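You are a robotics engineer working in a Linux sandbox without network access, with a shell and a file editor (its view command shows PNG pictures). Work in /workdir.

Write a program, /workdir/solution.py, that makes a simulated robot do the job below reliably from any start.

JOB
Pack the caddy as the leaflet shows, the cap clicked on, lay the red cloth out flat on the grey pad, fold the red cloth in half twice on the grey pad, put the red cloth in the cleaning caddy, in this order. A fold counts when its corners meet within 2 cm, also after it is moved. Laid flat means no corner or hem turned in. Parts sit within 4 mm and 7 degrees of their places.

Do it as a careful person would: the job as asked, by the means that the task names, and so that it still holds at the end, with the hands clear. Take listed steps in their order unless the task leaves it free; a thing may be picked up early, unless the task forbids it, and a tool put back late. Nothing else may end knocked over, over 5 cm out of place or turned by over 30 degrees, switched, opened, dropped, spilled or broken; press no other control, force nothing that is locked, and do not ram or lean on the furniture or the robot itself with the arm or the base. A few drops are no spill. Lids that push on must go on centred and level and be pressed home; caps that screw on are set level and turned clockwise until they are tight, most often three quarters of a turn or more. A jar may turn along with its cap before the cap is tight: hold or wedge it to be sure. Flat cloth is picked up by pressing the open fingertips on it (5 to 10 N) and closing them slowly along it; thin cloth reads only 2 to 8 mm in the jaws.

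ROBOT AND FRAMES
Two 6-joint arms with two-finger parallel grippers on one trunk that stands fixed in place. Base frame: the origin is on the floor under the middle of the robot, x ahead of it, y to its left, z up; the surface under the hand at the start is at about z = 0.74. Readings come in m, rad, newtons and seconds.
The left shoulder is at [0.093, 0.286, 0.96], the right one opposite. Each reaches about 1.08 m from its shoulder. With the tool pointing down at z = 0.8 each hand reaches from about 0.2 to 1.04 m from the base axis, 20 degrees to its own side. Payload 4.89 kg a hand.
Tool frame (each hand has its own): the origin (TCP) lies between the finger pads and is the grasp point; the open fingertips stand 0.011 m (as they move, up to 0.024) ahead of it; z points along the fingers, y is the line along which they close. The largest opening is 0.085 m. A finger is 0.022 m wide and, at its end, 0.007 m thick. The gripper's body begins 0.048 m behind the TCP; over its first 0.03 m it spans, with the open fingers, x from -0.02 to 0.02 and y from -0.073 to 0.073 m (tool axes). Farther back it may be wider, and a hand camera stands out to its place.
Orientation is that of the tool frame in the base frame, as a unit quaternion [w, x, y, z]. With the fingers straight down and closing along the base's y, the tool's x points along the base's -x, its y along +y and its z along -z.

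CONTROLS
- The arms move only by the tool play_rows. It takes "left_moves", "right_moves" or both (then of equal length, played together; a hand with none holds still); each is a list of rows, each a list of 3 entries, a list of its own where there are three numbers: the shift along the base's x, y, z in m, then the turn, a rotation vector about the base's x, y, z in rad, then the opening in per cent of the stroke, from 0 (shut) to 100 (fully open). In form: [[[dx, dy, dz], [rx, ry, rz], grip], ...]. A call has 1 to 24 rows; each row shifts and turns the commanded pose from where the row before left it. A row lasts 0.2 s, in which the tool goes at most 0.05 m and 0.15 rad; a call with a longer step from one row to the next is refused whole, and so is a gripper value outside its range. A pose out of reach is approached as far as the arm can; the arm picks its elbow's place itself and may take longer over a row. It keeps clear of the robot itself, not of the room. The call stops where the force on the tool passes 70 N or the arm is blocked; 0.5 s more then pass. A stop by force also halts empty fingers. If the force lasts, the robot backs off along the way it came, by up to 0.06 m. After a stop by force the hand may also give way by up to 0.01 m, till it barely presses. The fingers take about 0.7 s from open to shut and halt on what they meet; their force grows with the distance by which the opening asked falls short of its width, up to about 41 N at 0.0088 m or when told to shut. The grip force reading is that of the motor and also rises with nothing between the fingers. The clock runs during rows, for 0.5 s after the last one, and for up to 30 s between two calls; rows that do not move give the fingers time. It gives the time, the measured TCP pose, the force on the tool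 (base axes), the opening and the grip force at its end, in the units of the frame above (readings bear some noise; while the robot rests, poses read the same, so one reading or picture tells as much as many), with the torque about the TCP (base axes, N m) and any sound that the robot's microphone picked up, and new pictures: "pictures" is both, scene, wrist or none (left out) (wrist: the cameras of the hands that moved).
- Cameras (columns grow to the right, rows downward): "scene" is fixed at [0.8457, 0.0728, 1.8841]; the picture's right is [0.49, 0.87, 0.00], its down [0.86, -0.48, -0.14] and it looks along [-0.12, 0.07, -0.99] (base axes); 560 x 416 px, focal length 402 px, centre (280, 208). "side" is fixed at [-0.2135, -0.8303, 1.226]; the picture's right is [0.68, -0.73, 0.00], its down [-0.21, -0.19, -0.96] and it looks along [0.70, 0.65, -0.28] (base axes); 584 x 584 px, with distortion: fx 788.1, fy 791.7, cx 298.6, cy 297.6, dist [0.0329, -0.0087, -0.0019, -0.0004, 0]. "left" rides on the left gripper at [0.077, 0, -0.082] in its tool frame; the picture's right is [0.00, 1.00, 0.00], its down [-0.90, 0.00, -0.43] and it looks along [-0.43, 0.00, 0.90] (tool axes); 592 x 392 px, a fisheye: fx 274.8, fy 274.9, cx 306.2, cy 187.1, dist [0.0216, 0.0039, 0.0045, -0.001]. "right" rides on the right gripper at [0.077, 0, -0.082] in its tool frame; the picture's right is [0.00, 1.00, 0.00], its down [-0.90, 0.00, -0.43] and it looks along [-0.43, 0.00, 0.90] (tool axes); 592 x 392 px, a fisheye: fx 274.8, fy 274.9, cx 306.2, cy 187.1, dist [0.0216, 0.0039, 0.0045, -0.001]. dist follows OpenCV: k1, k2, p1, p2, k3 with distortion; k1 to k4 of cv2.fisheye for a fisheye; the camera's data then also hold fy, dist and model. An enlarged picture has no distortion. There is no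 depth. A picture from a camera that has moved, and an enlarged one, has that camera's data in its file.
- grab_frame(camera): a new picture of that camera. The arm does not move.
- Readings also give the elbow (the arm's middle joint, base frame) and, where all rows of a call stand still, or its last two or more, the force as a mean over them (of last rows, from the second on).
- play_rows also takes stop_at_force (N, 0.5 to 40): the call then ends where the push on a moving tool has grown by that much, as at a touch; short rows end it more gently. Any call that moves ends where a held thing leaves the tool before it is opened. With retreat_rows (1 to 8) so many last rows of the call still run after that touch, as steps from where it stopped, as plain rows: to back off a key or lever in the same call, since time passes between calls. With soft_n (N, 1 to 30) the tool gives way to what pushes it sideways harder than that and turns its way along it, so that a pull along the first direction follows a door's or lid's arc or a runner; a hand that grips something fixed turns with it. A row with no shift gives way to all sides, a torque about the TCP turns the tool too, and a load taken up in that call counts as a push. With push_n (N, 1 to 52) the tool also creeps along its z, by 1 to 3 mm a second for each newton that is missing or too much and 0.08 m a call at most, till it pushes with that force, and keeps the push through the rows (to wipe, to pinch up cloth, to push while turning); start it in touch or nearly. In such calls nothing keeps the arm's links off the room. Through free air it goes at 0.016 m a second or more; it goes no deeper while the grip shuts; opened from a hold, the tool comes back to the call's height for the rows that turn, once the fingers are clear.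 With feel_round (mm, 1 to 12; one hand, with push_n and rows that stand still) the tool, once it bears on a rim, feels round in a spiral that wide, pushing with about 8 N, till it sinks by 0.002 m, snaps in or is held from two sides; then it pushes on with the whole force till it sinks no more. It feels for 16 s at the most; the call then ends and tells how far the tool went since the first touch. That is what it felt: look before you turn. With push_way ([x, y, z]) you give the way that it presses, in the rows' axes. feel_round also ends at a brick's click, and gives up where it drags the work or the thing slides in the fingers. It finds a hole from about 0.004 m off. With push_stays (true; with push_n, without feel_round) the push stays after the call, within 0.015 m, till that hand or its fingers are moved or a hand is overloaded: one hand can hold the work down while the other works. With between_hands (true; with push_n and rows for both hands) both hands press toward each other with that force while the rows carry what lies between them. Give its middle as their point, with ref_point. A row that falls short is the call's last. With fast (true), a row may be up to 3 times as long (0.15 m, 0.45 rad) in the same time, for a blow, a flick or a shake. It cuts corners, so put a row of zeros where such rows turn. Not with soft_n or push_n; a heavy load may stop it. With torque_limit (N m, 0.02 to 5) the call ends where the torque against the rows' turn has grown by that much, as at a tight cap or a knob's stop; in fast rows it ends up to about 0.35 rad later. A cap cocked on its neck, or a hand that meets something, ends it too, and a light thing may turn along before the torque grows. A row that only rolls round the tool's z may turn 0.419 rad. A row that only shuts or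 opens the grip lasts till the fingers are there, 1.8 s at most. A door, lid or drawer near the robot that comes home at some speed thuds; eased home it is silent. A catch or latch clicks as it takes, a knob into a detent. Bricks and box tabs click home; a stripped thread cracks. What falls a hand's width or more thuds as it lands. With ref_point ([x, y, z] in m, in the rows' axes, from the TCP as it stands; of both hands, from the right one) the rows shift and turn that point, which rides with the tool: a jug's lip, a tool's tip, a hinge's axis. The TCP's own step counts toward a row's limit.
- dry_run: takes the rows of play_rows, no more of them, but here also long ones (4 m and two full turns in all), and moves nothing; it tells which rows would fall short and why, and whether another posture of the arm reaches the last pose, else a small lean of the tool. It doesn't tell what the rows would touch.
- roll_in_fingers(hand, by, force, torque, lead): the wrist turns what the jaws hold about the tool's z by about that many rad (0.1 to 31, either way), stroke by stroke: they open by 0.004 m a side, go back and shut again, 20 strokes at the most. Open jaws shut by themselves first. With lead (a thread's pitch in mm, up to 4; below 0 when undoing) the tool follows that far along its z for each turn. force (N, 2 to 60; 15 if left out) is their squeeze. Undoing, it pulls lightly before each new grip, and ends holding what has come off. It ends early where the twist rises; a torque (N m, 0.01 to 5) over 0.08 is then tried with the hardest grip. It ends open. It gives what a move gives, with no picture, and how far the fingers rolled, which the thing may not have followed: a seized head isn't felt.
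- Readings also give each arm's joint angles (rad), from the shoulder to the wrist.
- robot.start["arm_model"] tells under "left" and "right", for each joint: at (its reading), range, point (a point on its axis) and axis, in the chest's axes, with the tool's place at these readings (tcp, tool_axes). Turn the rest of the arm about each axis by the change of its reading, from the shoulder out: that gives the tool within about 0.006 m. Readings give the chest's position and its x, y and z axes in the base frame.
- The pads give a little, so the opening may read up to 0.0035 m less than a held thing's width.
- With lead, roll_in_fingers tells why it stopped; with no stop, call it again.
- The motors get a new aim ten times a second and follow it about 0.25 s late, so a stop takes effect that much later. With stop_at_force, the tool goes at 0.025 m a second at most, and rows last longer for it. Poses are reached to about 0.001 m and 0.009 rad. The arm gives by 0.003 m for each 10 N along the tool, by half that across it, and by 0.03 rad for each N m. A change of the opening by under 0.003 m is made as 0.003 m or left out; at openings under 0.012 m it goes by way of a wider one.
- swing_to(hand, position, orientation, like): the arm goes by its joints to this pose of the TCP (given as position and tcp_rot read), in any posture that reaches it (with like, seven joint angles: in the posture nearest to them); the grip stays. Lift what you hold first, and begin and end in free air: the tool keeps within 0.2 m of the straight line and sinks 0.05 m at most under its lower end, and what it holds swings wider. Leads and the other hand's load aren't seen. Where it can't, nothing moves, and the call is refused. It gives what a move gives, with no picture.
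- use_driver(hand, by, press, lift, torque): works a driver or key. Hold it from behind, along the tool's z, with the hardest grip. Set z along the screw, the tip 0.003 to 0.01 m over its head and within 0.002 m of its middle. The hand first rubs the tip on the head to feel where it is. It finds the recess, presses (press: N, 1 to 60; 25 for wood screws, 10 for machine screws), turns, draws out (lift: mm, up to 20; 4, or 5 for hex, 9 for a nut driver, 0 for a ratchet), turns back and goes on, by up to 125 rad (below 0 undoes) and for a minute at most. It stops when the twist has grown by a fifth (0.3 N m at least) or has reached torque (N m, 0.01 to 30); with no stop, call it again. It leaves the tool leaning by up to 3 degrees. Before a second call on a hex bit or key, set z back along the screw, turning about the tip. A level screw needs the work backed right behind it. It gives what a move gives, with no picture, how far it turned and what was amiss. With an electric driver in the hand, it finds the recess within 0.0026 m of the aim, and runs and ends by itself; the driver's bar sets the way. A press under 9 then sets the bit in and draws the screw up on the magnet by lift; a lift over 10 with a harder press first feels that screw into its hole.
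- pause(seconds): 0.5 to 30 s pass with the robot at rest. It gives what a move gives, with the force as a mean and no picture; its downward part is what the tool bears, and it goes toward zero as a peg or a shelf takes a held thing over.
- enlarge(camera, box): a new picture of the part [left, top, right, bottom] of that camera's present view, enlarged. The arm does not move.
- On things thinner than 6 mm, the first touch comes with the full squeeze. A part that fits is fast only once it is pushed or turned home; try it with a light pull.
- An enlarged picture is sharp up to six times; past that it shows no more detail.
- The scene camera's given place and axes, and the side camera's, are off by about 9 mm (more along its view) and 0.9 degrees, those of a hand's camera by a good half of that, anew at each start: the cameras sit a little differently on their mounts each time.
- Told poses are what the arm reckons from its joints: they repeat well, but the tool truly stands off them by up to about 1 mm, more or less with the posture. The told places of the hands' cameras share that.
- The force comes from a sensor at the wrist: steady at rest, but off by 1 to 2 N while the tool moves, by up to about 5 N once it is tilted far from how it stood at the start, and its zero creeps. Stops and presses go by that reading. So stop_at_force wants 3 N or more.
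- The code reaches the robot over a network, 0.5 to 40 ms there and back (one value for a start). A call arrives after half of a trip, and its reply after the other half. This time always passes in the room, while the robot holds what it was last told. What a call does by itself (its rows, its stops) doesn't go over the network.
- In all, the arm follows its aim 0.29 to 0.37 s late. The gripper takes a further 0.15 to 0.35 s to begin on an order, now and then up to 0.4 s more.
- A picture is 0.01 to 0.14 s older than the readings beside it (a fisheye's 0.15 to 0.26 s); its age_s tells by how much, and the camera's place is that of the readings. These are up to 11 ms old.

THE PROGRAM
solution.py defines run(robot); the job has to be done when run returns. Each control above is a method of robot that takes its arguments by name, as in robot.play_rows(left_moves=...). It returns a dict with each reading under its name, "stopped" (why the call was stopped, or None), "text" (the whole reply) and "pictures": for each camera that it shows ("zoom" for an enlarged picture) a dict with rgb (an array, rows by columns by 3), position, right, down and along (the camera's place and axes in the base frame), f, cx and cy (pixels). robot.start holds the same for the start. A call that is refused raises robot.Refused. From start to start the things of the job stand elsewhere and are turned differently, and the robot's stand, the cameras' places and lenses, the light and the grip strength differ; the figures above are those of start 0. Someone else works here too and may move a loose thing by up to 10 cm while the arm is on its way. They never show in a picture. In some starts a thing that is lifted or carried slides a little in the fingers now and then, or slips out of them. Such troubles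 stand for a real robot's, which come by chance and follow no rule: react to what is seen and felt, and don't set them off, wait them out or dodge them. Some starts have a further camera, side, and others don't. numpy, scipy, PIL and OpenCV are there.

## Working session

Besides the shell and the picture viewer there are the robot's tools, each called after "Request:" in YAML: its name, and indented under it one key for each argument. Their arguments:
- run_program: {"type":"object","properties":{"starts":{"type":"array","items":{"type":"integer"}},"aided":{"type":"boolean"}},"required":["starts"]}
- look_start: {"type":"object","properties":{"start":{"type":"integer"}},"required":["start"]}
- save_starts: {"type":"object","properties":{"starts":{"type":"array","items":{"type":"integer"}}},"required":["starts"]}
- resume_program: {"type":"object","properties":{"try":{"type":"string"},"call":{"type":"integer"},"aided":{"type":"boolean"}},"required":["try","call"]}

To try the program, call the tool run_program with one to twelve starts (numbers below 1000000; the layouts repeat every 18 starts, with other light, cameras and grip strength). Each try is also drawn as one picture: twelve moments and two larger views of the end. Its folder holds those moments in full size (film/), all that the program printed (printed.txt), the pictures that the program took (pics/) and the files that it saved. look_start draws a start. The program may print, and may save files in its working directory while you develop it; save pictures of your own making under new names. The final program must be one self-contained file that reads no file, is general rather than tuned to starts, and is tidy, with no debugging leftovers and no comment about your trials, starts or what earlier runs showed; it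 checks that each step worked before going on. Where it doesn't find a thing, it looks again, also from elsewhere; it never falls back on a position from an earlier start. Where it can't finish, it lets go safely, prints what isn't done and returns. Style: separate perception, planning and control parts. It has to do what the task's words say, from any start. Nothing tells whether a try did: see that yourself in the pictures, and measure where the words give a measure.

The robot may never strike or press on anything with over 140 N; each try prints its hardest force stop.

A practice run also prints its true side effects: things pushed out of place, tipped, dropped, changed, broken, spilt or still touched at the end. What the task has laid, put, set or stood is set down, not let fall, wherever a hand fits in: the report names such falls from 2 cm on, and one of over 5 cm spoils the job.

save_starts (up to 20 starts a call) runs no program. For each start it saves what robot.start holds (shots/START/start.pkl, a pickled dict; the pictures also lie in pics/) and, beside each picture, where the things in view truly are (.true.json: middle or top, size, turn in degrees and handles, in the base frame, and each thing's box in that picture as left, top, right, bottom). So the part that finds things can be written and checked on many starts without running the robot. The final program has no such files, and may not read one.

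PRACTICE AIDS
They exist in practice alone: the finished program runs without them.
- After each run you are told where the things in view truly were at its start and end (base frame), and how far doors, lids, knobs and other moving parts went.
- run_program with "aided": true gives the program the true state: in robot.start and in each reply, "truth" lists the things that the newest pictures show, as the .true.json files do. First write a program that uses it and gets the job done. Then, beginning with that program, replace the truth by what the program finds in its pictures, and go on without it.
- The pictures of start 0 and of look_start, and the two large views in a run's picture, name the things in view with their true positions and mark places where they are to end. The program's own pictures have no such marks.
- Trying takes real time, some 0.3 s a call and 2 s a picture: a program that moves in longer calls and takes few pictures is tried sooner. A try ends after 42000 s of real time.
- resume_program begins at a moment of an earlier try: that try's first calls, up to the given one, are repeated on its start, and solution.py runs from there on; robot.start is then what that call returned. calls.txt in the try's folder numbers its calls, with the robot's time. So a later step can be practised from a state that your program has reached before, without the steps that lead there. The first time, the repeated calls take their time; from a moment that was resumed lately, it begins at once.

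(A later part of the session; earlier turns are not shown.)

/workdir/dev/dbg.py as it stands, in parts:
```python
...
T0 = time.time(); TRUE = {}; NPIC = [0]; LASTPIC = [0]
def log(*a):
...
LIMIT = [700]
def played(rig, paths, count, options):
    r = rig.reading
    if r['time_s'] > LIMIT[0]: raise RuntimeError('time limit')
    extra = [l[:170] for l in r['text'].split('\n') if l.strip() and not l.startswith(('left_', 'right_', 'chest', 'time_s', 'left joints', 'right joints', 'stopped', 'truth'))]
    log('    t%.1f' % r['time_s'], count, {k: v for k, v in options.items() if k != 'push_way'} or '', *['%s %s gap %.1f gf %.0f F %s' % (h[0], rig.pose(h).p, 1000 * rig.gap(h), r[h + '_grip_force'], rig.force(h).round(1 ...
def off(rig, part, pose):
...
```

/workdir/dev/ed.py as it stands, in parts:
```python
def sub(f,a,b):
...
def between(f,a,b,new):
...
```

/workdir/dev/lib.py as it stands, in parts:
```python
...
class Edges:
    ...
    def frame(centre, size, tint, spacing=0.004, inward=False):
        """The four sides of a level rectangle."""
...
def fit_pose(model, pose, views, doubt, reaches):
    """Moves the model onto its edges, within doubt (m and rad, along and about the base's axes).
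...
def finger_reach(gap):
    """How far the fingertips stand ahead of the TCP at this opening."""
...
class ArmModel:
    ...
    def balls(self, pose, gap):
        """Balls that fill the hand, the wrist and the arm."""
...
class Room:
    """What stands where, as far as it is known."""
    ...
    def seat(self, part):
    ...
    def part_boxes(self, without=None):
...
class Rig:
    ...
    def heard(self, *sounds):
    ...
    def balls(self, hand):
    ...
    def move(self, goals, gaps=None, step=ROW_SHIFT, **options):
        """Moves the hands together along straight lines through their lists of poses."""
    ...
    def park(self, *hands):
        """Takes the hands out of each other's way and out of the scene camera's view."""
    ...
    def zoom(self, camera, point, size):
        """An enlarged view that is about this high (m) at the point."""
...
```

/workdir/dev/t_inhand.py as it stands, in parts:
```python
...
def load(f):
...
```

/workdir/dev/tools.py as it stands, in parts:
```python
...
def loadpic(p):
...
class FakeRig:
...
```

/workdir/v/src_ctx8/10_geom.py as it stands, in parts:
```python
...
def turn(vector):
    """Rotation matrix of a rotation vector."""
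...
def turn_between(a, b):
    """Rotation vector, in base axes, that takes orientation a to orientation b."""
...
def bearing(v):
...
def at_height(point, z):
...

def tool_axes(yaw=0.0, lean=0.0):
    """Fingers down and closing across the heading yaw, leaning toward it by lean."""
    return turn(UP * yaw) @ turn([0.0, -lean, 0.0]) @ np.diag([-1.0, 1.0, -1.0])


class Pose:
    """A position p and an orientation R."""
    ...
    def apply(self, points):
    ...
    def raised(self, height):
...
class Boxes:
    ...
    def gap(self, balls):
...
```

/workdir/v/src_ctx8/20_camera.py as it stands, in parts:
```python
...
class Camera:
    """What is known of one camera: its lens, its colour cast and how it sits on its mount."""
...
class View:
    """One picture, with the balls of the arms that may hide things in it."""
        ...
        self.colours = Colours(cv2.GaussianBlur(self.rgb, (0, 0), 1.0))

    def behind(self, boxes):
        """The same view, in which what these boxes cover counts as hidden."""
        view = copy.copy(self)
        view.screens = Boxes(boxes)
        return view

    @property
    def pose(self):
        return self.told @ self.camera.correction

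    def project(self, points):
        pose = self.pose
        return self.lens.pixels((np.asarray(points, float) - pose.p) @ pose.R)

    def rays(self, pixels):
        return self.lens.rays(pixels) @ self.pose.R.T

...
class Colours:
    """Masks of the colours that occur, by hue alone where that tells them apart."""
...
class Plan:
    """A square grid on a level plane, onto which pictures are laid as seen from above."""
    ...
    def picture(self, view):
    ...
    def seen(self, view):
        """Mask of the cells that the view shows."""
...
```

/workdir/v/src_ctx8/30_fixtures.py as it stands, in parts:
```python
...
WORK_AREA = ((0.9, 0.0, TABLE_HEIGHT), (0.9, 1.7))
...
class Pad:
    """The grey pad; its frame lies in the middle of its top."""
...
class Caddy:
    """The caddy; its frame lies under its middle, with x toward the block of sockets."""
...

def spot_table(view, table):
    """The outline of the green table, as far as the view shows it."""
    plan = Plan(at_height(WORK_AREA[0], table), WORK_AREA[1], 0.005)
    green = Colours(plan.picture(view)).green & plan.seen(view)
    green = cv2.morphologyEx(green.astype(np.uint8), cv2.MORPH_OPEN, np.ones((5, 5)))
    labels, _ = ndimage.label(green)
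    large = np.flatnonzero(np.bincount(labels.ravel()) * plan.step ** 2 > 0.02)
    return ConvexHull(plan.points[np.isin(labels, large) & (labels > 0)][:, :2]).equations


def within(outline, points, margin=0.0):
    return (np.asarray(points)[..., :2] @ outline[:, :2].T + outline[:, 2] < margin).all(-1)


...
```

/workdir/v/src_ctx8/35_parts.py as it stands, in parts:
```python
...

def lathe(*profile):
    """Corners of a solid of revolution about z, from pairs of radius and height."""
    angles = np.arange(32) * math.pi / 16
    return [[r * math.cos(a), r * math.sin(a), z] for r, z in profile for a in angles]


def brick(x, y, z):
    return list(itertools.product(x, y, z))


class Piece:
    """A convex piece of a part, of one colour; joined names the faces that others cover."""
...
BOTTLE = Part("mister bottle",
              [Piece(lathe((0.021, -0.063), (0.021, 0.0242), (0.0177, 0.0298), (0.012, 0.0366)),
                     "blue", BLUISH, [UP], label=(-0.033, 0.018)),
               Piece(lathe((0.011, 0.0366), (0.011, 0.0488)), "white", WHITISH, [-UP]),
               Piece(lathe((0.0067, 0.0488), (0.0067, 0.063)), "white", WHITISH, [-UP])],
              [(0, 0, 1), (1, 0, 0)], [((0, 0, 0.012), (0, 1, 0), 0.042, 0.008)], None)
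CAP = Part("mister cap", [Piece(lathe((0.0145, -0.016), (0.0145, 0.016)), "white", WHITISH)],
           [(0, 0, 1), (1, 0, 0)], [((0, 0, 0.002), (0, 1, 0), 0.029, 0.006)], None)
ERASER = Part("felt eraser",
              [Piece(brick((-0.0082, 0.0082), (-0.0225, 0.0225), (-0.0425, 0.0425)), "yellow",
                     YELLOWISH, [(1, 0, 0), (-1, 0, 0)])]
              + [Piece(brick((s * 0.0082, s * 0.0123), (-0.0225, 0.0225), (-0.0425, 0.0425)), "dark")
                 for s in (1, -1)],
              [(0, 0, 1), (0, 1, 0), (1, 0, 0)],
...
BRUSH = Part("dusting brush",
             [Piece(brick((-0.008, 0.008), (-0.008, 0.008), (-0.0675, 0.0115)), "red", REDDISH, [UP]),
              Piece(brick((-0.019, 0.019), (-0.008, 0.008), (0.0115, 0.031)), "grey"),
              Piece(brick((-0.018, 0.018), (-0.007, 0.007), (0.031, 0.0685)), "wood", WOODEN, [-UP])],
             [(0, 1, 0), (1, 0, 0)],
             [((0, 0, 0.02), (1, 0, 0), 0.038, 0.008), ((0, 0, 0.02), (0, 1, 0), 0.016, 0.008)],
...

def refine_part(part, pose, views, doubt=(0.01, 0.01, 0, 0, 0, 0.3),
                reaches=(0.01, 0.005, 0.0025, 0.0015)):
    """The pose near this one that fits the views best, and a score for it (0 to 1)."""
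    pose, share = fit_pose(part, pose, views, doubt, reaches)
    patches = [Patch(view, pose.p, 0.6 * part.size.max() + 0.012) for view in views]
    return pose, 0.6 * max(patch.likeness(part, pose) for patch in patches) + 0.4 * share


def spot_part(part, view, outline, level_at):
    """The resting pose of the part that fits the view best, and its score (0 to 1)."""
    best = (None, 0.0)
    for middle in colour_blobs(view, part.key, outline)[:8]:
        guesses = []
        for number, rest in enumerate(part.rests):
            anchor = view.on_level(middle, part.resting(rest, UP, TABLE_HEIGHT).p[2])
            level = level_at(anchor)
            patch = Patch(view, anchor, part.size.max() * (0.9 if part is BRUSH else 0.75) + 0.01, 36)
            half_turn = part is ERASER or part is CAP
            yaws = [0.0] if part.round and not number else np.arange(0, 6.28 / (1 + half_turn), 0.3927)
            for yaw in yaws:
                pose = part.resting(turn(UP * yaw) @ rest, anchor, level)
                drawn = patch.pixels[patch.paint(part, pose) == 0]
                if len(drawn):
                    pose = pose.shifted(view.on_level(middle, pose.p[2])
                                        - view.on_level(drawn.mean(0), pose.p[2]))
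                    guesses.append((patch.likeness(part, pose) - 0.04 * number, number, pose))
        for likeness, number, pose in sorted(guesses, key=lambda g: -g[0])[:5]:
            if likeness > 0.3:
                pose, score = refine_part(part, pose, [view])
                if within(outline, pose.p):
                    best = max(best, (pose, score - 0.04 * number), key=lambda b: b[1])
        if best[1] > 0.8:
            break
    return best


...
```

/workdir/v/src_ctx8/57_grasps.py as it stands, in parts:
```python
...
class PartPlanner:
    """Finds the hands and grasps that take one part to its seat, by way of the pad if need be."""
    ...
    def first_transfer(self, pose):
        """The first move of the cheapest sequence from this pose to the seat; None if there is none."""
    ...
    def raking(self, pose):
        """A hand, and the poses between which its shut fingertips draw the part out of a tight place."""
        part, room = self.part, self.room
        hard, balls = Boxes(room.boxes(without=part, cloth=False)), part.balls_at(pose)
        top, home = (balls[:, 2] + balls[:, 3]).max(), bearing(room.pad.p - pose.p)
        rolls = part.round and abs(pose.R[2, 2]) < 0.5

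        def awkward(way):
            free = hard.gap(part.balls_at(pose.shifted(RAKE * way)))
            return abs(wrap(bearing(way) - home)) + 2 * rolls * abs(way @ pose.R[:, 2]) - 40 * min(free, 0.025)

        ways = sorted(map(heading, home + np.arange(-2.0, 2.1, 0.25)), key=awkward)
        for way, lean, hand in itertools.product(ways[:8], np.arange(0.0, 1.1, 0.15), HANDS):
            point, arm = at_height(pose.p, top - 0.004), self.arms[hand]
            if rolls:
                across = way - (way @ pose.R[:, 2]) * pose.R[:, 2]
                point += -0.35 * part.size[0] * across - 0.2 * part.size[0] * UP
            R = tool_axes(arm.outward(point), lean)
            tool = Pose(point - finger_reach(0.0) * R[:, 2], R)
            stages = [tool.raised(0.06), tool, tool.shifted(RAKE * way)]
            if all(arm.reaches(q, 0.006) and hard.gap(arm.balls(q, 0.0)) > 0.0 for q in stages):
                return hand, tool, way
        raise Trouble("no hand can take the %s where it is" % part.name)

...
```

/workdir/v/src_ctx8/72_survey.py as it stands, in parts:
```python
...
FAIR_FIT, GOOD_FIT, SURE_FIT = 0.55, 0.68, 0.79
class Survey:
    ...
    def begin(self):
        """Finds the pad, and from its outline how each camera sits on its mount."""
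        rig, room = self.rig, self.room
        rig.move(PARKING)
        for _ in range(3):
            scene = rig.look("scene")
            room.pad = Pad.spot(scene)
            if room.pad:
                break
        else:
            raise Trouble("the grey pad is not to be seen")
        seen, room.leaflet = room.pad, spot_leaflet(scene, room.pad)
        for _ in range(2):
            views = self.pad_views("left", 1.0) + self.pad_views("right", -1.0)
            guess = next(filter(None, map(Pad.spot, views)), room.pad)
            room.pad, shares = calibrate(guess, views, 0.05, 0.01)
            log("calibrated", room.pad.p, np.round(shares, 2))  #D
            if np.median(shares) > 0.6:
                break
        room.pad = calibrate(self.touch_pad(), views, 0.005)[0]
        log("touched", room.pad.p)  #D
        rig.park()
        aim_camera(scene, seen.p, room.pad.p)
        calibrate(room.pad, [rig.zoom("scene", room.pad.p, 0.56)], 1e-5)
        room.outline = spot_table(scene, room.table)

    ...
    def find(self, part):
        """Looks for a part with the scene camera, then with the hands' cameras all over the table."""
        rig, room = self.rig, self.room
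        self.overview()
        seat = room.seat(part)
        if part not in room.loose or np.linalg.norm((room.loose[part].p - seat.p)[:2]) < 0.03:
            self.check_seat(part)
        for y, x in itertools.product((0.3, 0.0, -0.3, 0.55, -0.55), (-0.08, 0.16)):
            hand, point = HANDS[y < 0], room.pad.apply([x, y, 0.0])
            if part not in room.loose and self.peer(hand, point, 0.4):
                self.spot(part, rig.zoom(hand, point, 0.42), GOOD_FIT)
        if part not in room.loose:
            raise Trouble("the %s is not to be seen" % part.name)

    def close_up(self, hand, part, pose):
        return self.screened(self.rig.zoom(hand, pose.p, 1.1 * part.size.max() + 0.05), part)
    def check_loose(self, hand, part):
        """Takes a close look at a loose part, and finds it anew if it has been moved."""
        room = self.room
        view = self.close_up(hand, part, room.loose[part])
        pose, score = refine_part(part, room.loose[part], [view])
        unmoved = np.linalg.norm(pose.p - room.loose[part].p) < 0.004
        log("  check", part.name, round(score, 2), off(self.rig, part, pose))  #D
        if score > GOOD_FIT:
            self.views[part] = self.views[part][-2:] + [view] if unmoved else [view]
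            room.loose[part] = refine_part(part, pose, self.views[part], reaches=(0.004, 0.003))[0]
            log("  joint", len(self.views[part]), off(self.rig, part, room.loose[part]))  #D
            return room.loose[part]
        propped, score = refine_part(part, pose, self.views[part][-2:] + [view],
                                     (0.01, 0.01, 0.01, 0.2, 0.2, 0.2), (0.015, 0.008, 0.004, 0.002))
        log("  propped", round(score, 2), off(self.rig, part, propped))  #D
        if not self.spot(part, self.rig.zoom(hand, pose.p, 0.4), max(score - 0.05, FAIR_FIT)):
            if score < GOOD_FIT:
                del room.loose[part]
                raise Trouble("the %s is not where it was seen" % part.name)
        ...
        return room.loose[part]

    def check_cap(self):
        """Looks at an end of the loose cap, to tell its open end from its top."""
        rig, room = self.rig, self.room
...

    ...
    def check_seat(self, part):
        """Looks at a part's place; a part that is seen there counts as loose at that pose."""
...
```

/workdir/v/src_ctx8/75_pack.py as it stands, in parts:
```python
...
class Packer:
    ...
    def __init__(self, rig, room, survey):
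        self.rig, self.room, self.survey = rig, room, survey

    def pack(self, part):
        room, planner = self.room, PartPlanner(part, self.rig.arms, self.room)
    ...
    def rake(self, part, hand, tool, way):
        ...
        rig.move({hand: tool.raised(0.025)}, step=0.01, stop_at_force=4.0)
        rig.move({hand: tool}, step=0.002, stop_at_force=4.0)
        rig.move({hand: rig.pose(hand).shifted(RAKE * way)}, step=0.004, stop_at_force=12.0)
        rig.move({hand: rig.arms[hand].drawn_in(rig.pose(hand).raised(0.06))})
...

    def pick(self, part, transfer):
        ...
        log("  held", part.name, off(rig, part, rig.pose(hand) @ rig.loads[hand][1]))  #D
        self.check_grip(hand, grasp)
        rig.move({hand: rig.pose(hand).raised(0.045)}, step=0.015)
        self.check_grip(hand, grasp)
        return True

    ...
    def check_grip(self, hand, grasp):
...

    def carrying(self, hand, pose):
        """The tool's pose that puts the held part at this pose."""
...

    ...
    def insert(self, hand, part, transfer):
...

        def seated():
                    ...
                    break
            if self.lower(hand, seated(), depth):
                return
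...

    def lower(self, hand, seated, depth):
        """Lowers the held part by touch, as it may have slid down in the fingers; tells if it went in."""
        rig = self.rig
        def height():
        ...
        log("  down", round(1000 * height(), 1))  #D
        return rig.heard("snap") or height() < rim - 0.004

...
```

View /workdir/v/a.png

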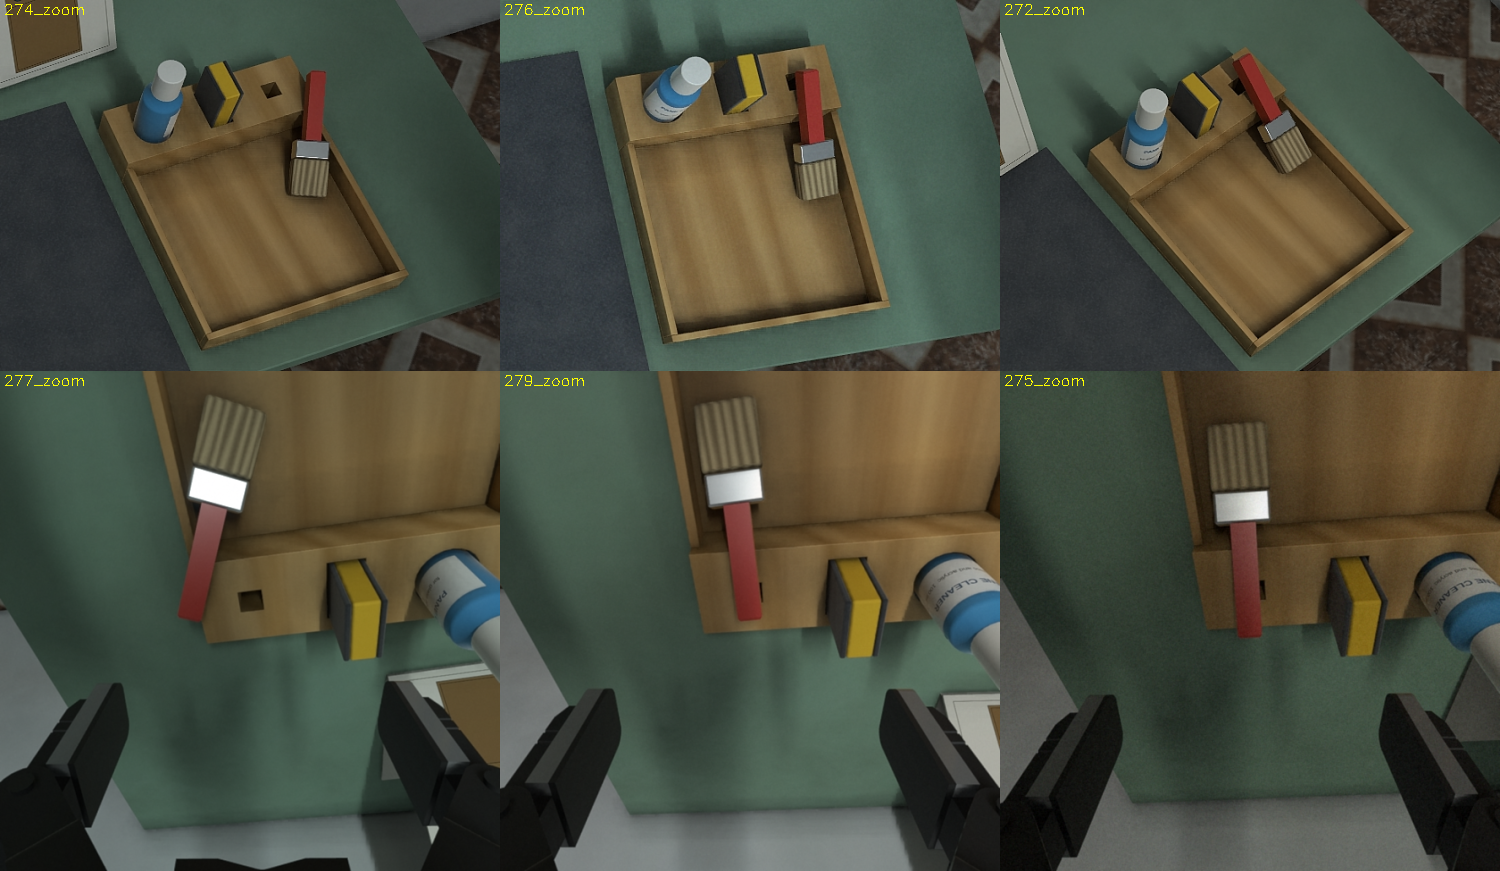

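```bash
cd /workdir/dev; cat > /tmp/p1.py <<'EOF'
from ed import *
sub('20_camera.py','''    @property
    def pose(self):
        return self.told''','''    def seen_from(self, frame):
        """The same view, with its camera and the arms given in this frame."""
        view, inverse = self.behind([]), frame.inverse()
        view.told = inverse @ self.told
        view.blockers = np.column_stack([inverse.apply(self.blockers[:, :3]), self.blockers[:, 3]])
        return view

    @property
    def pose(self):
        return self.told''')
between('30_fixtures.py','def spot_table','def within','''def spot_table(view, pad):
    """The outline of the green table, as far as the view shows it or the pad lies on it."""
    plan = Plan(at_height(WORK_AREA[0], pad.p[2] - Pad.THICKNESS), WORK_AREA[1], 0.005)
    green = Colours(plan.picture(view)).green & plan.seen(view)
    green = cv2.morphologyEx(green.astype(np.uint8), cv2.MORPH_OPEN, np.ones((5, 5)))
    labels, _ = ndimage.label(green)
    large = np.flatnonzero(np.bincount(labels.ravel()) * plan.step ** 2 > 0.02)
    under_pad = pad.apply((Pad.SIDE / 2 + 0.008) * np.array(brick((-1, 1), (-1, 1), (0,))))
    return ConvexHull(np.vstack([plan.points[np.isin(labels, large) & (labels > 0)], under_pad])[:, :2]).equations


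''')
sub('35_parts.py','''def brick(x, y, z):
    return list(itertools.product(x, y, z))


''','')
sub('10_geom.py','''def tool_axes''','''def brick(x, y, z):
    return list(itertools.product(x, y, z))


def tool_axes''')
sub('72_survey.py','spot_table(scene, room.table)','spot_table(scene, room.pad)')
sub('/workdir/dev/dbg.py','spot_table(scene, room.table)','spot_table(scene, room.pad)')
sub('35_parts.py','''def refine_part(part, pose, views, doubt=(0.01, 0.01, 0, 0, 0, 0.3),
                reaches=(0.01, 0.005, 0.0025, 0.0015)):''','''def refine_part(part, pose, views, doubt=RESTING, reaches=(0.01, 0.005, 0.0025, 0.0015)):''')
sub('35_parts.py','''def lathe(''','''# The doubt about a part's pose: on a level top, propped on something, and between the fingers.
RESTING = (0.01, 0.01, 0.0, 0.0, 0.0, 0.3)
PROPPED = (0.01, 0.01, 0.01, 0.25, 0.25, 0.25)
GRIPPED = (0.004, 0.001, 0.004, 0.01, 0.1, 0.01)


def lathe(''')
sub('35_parts.py','''def spot_part(part, view, outline, level_at):
    """The resting pose of the part that fits the view best, and its score (0 to 1)."""''','''def spot_part(part, view, outline, level_at, doubt=RESTING):
    """The pose of the part, near a resting one, that fits the view best, and its score (0 to 1)."""''')
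sub('35_parts.py','pose, score = refine_part(part, pose, [view])','pose, score = refine_part(part, pose, [view], doubt)')
sub('72_survey.py','''        propped, score = refine_part(part, pose, self.views[part][-2:] + [view],
                                     (0.01, 0.01, 0.01, 0.2, 0.2, 0.2), (0.015, 0.008, 0.004, 0.002))''','''        propped, score = refine_part(part, pose, self.views[part][-2:] + [view], PROPPED,
                                     (0.015, 0.008, 0.004, 0.002))''')
sub('72_survey.py','''            self.check_seat(part)
        for y, x in''','''            self.check_seat(part)
        if part not in room.loose:
            rig.park()
            view = rig.zoom("scene", room.caddy.p, 0.42).behind(room.part_boxes() + [room.leaflet])
            pose, score = spot_part(part, view, room.outline, lambda _: room.table + Caddy.WALL_HEIGHT, PROPPED)
            log("  on the caddy", round(score, 2), pose and off(rig, part, pose))  #D
            if score > FAIR_FIT:
                room.loose[part], self.views[part] = pose, [view]
        for y, x in''')
sub('72_survey.py','''    def check_cap(self):''','''    def in_hand(self, hand):
        """The held part's pose in the tool's frame as the hand's camera shows it; None if it does not."""
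        tool, (part, held) = self.rig.pose(hand), self.rig.loads[hand]
        view = self.close_up(hand, part, tool @ held).seen_from(tool)
        tips = Pose([0.0, 0.0, finger_reach(self.rig.gap(hand))])
        guesses = [tips @ Pose(np.zeros(3), turn([0.0, pivot, 0.0])) @ tips.inverse() @ held
                   for pivot in (0.0, 0.15, -0.15)]
        pose, share = max((fit_pose(part, guess, [view], GRIPPED, (0.008, 0.004, 0.002, 0.001))
                           for guess in guesses), key=lambda fit: fit[1])
        log("  in hand", part.name, round(share, 2), (1000 * (pose.p - held.p)).round(1), np.degrees(turn_between(held.R, pose.R)).round(1), off(self.rig, part, tool @ pose))  #D
        return pose if share > 0.35 else None

    def check_cap(self):''')
sub('75_pack.py','''        self.rig, self.room, self.survey = rig, room, survey
''','''        self.rig, self.room, self.survey = rig, room, survey
        self.sighted = None
''')
sub('75_pack.py','''        self.check_grip(hand, grasp)
        rig.move({hand: rig.pose(hand).raised(0.045)}, step=0.015)''','''        self.check_grip(hand, grasp)
        self.sighted = self.survey.in_hand(hand) if part is BRUSH else None
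        rig.move({hand: rig.pose(hand).raised(0.045)}, step=0.015)''')
sub('75_pack.py','''    def carrying(self, hand, pose):''','''    def follow_pivot(self, hand):
        """Notes how a long part has swung in the fingers since it was last sighted there."""
        sighted = self.sighted and self.survey.in_hand(hand)
        if sighted:
            part, held = self.rig.loads[hand]
            self.rig.loads[hand], self.sighted = (part, sighted @ self.sighted.inverse() @ held), sighted
            log("  pivot: tip moved", (1000 * (self.rig.pose(hand).R @ (self.rig.loads[hand][1].apply([0, 0, -0.067]) - held.apply([0, 0, -0.067])))).round(1))  #D

    def carrying(self, hand, pose):''')
sub('75_pack.py','''            if self.lower(hand, seated(), depth):''','''            self.follow_pivot(hand)
            if self.lower(hand, seated(), depth, 0.004 if part is CAP else 0.018):''')
sub('75_pack.py','''    def lower(self, hand, seated, depth):
        """Lowers the held part by touch, as it may have slid down in the fingers; tells if it went in."""''','''    def lower(self, hand, seated, depth, least):
        """Lowers the held part by touch, as it may have slid down; tells if it went in by least or more."""''')
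sub('75_pack.py','''return rig.heard("snap") or height() < rim - 0.004''','''return not touched or rig.heard("snap") or height() < rim - least''')
sub('75_pack.py','''        rig.move({hand: tool}, step=0.002, stop_at_force=4.0)
        rig.move({hand: rig.pose(hand).shifted''','''        rig.move({hand: tool.raised(-0.004)}, step=0.002, stop_at_force=4.0)
        rig.move({hand: rig.pose(hand).shifted''')
sub('57_grasps.py','''        top, home = (balls[:, 2] + balls[:, 3]).max(), bearing(room.pad.p - pose.p)''','''        middle = np.linalg.norm((balls[:, :3] - pose.p)[:, :2], axis=1) < 0.016
        top, home = (balls[middle, 2] + balls[middle, 3]).max(), bearing(room.pad.p - pose.p)''')
sub('/workdir/dev/dbg.py','''    if r['time_s'] > LIMIT[0]: raise RuntimeError('time limit')''','''    if time.time() - T0 > LIMIT[0]: raise RuntimeError('time limit')''')
EOF
PYTHONPATH=. python3 /tmp/p1.py && python3 build.py dbg.py v_.py && cat > t_prop.py <<'EOF'
from tools import *
import time
for n,k in ((6,274),(12,276),(17,272)):
    run=f'/workdir/runs/030_start{n}'; cp=pickle.load(open(run+'/cp_eraser.pkl','rb')); st=pickle.load(open(f'/workdir/shots/{n}/start.pkl','rb'))
    cam=Camera('scene',st['pictures']['scene']); p,R,g=cp['cams']['scene']; cam.correction=Pose(p,R); cam.gains=g
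    room=Room(); room.pad=Pose(*cp['pad']); room.caddy=Pose(*cp['caddy']); room.packed={BOTTLE,CAP,ERASER}; room.outline=cp['outline']
    v=View(cam,loadpic(f'{run}/pics/{k}_zoom.png')).behind(room.part_boxes()); t=time.time()
    pose,score=spot_part(BRUSH,v,room.outline,lambda _:room.table+0.028,PROPPED)
    print(n,round(score,2),pose and ((room.seat(BRUSH).p-pose.p)*1000,np.degrees(np.arccos(pose.R[2,2])),pose.R[2,0]),time.time()-t)
    if pose:
        room.loose[BRUSH]=pose; R=FakeRig(st); pl=PartPlanner(BRUSH,R.arms,room); tr=pl.first_transfer(pose); print('  transfer',tr and (tr.hand,tr.target.p,tr.grasp.width),'rake',[x.p if hasattr(x,'p') else x for x in pl.raking(pose)])
EOF
python3 t_prop.py
```

```text
2981 lines
6 0.79 (array([63.8364, 23.7161, 39.1329]), np.float64(104.08246966220497), np.float64(0.2561930896854466)) 0.21256685256958008
  transfer None rake ['right', array([ 0.8603, -0.4895,  0.8101]), array([-0.0749,  0.9972,  0.    ])]
12 0.57 (array([56.8274, 14.5378, 39.9174]), np.float64(84.20754640969629), np.float64(0.162967057913559)) 0.2279496192932129
  transfer None rake ['right', array([ 0.8174, -0.4299,  0.8061]), array([-0.0949,  0.9955,  0.    ])]
17 0.7 (array([44.4708, 12.6858, 38.4766]), np.float64(97.95972882701966), np.float64(0.35534301667462104)) 0.22346901893615723
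  transfer None rake ['right', array([ 0.8802, -0.4305,  0.8074]), array([-0.1247,  0.9922,  0.    ])]
```

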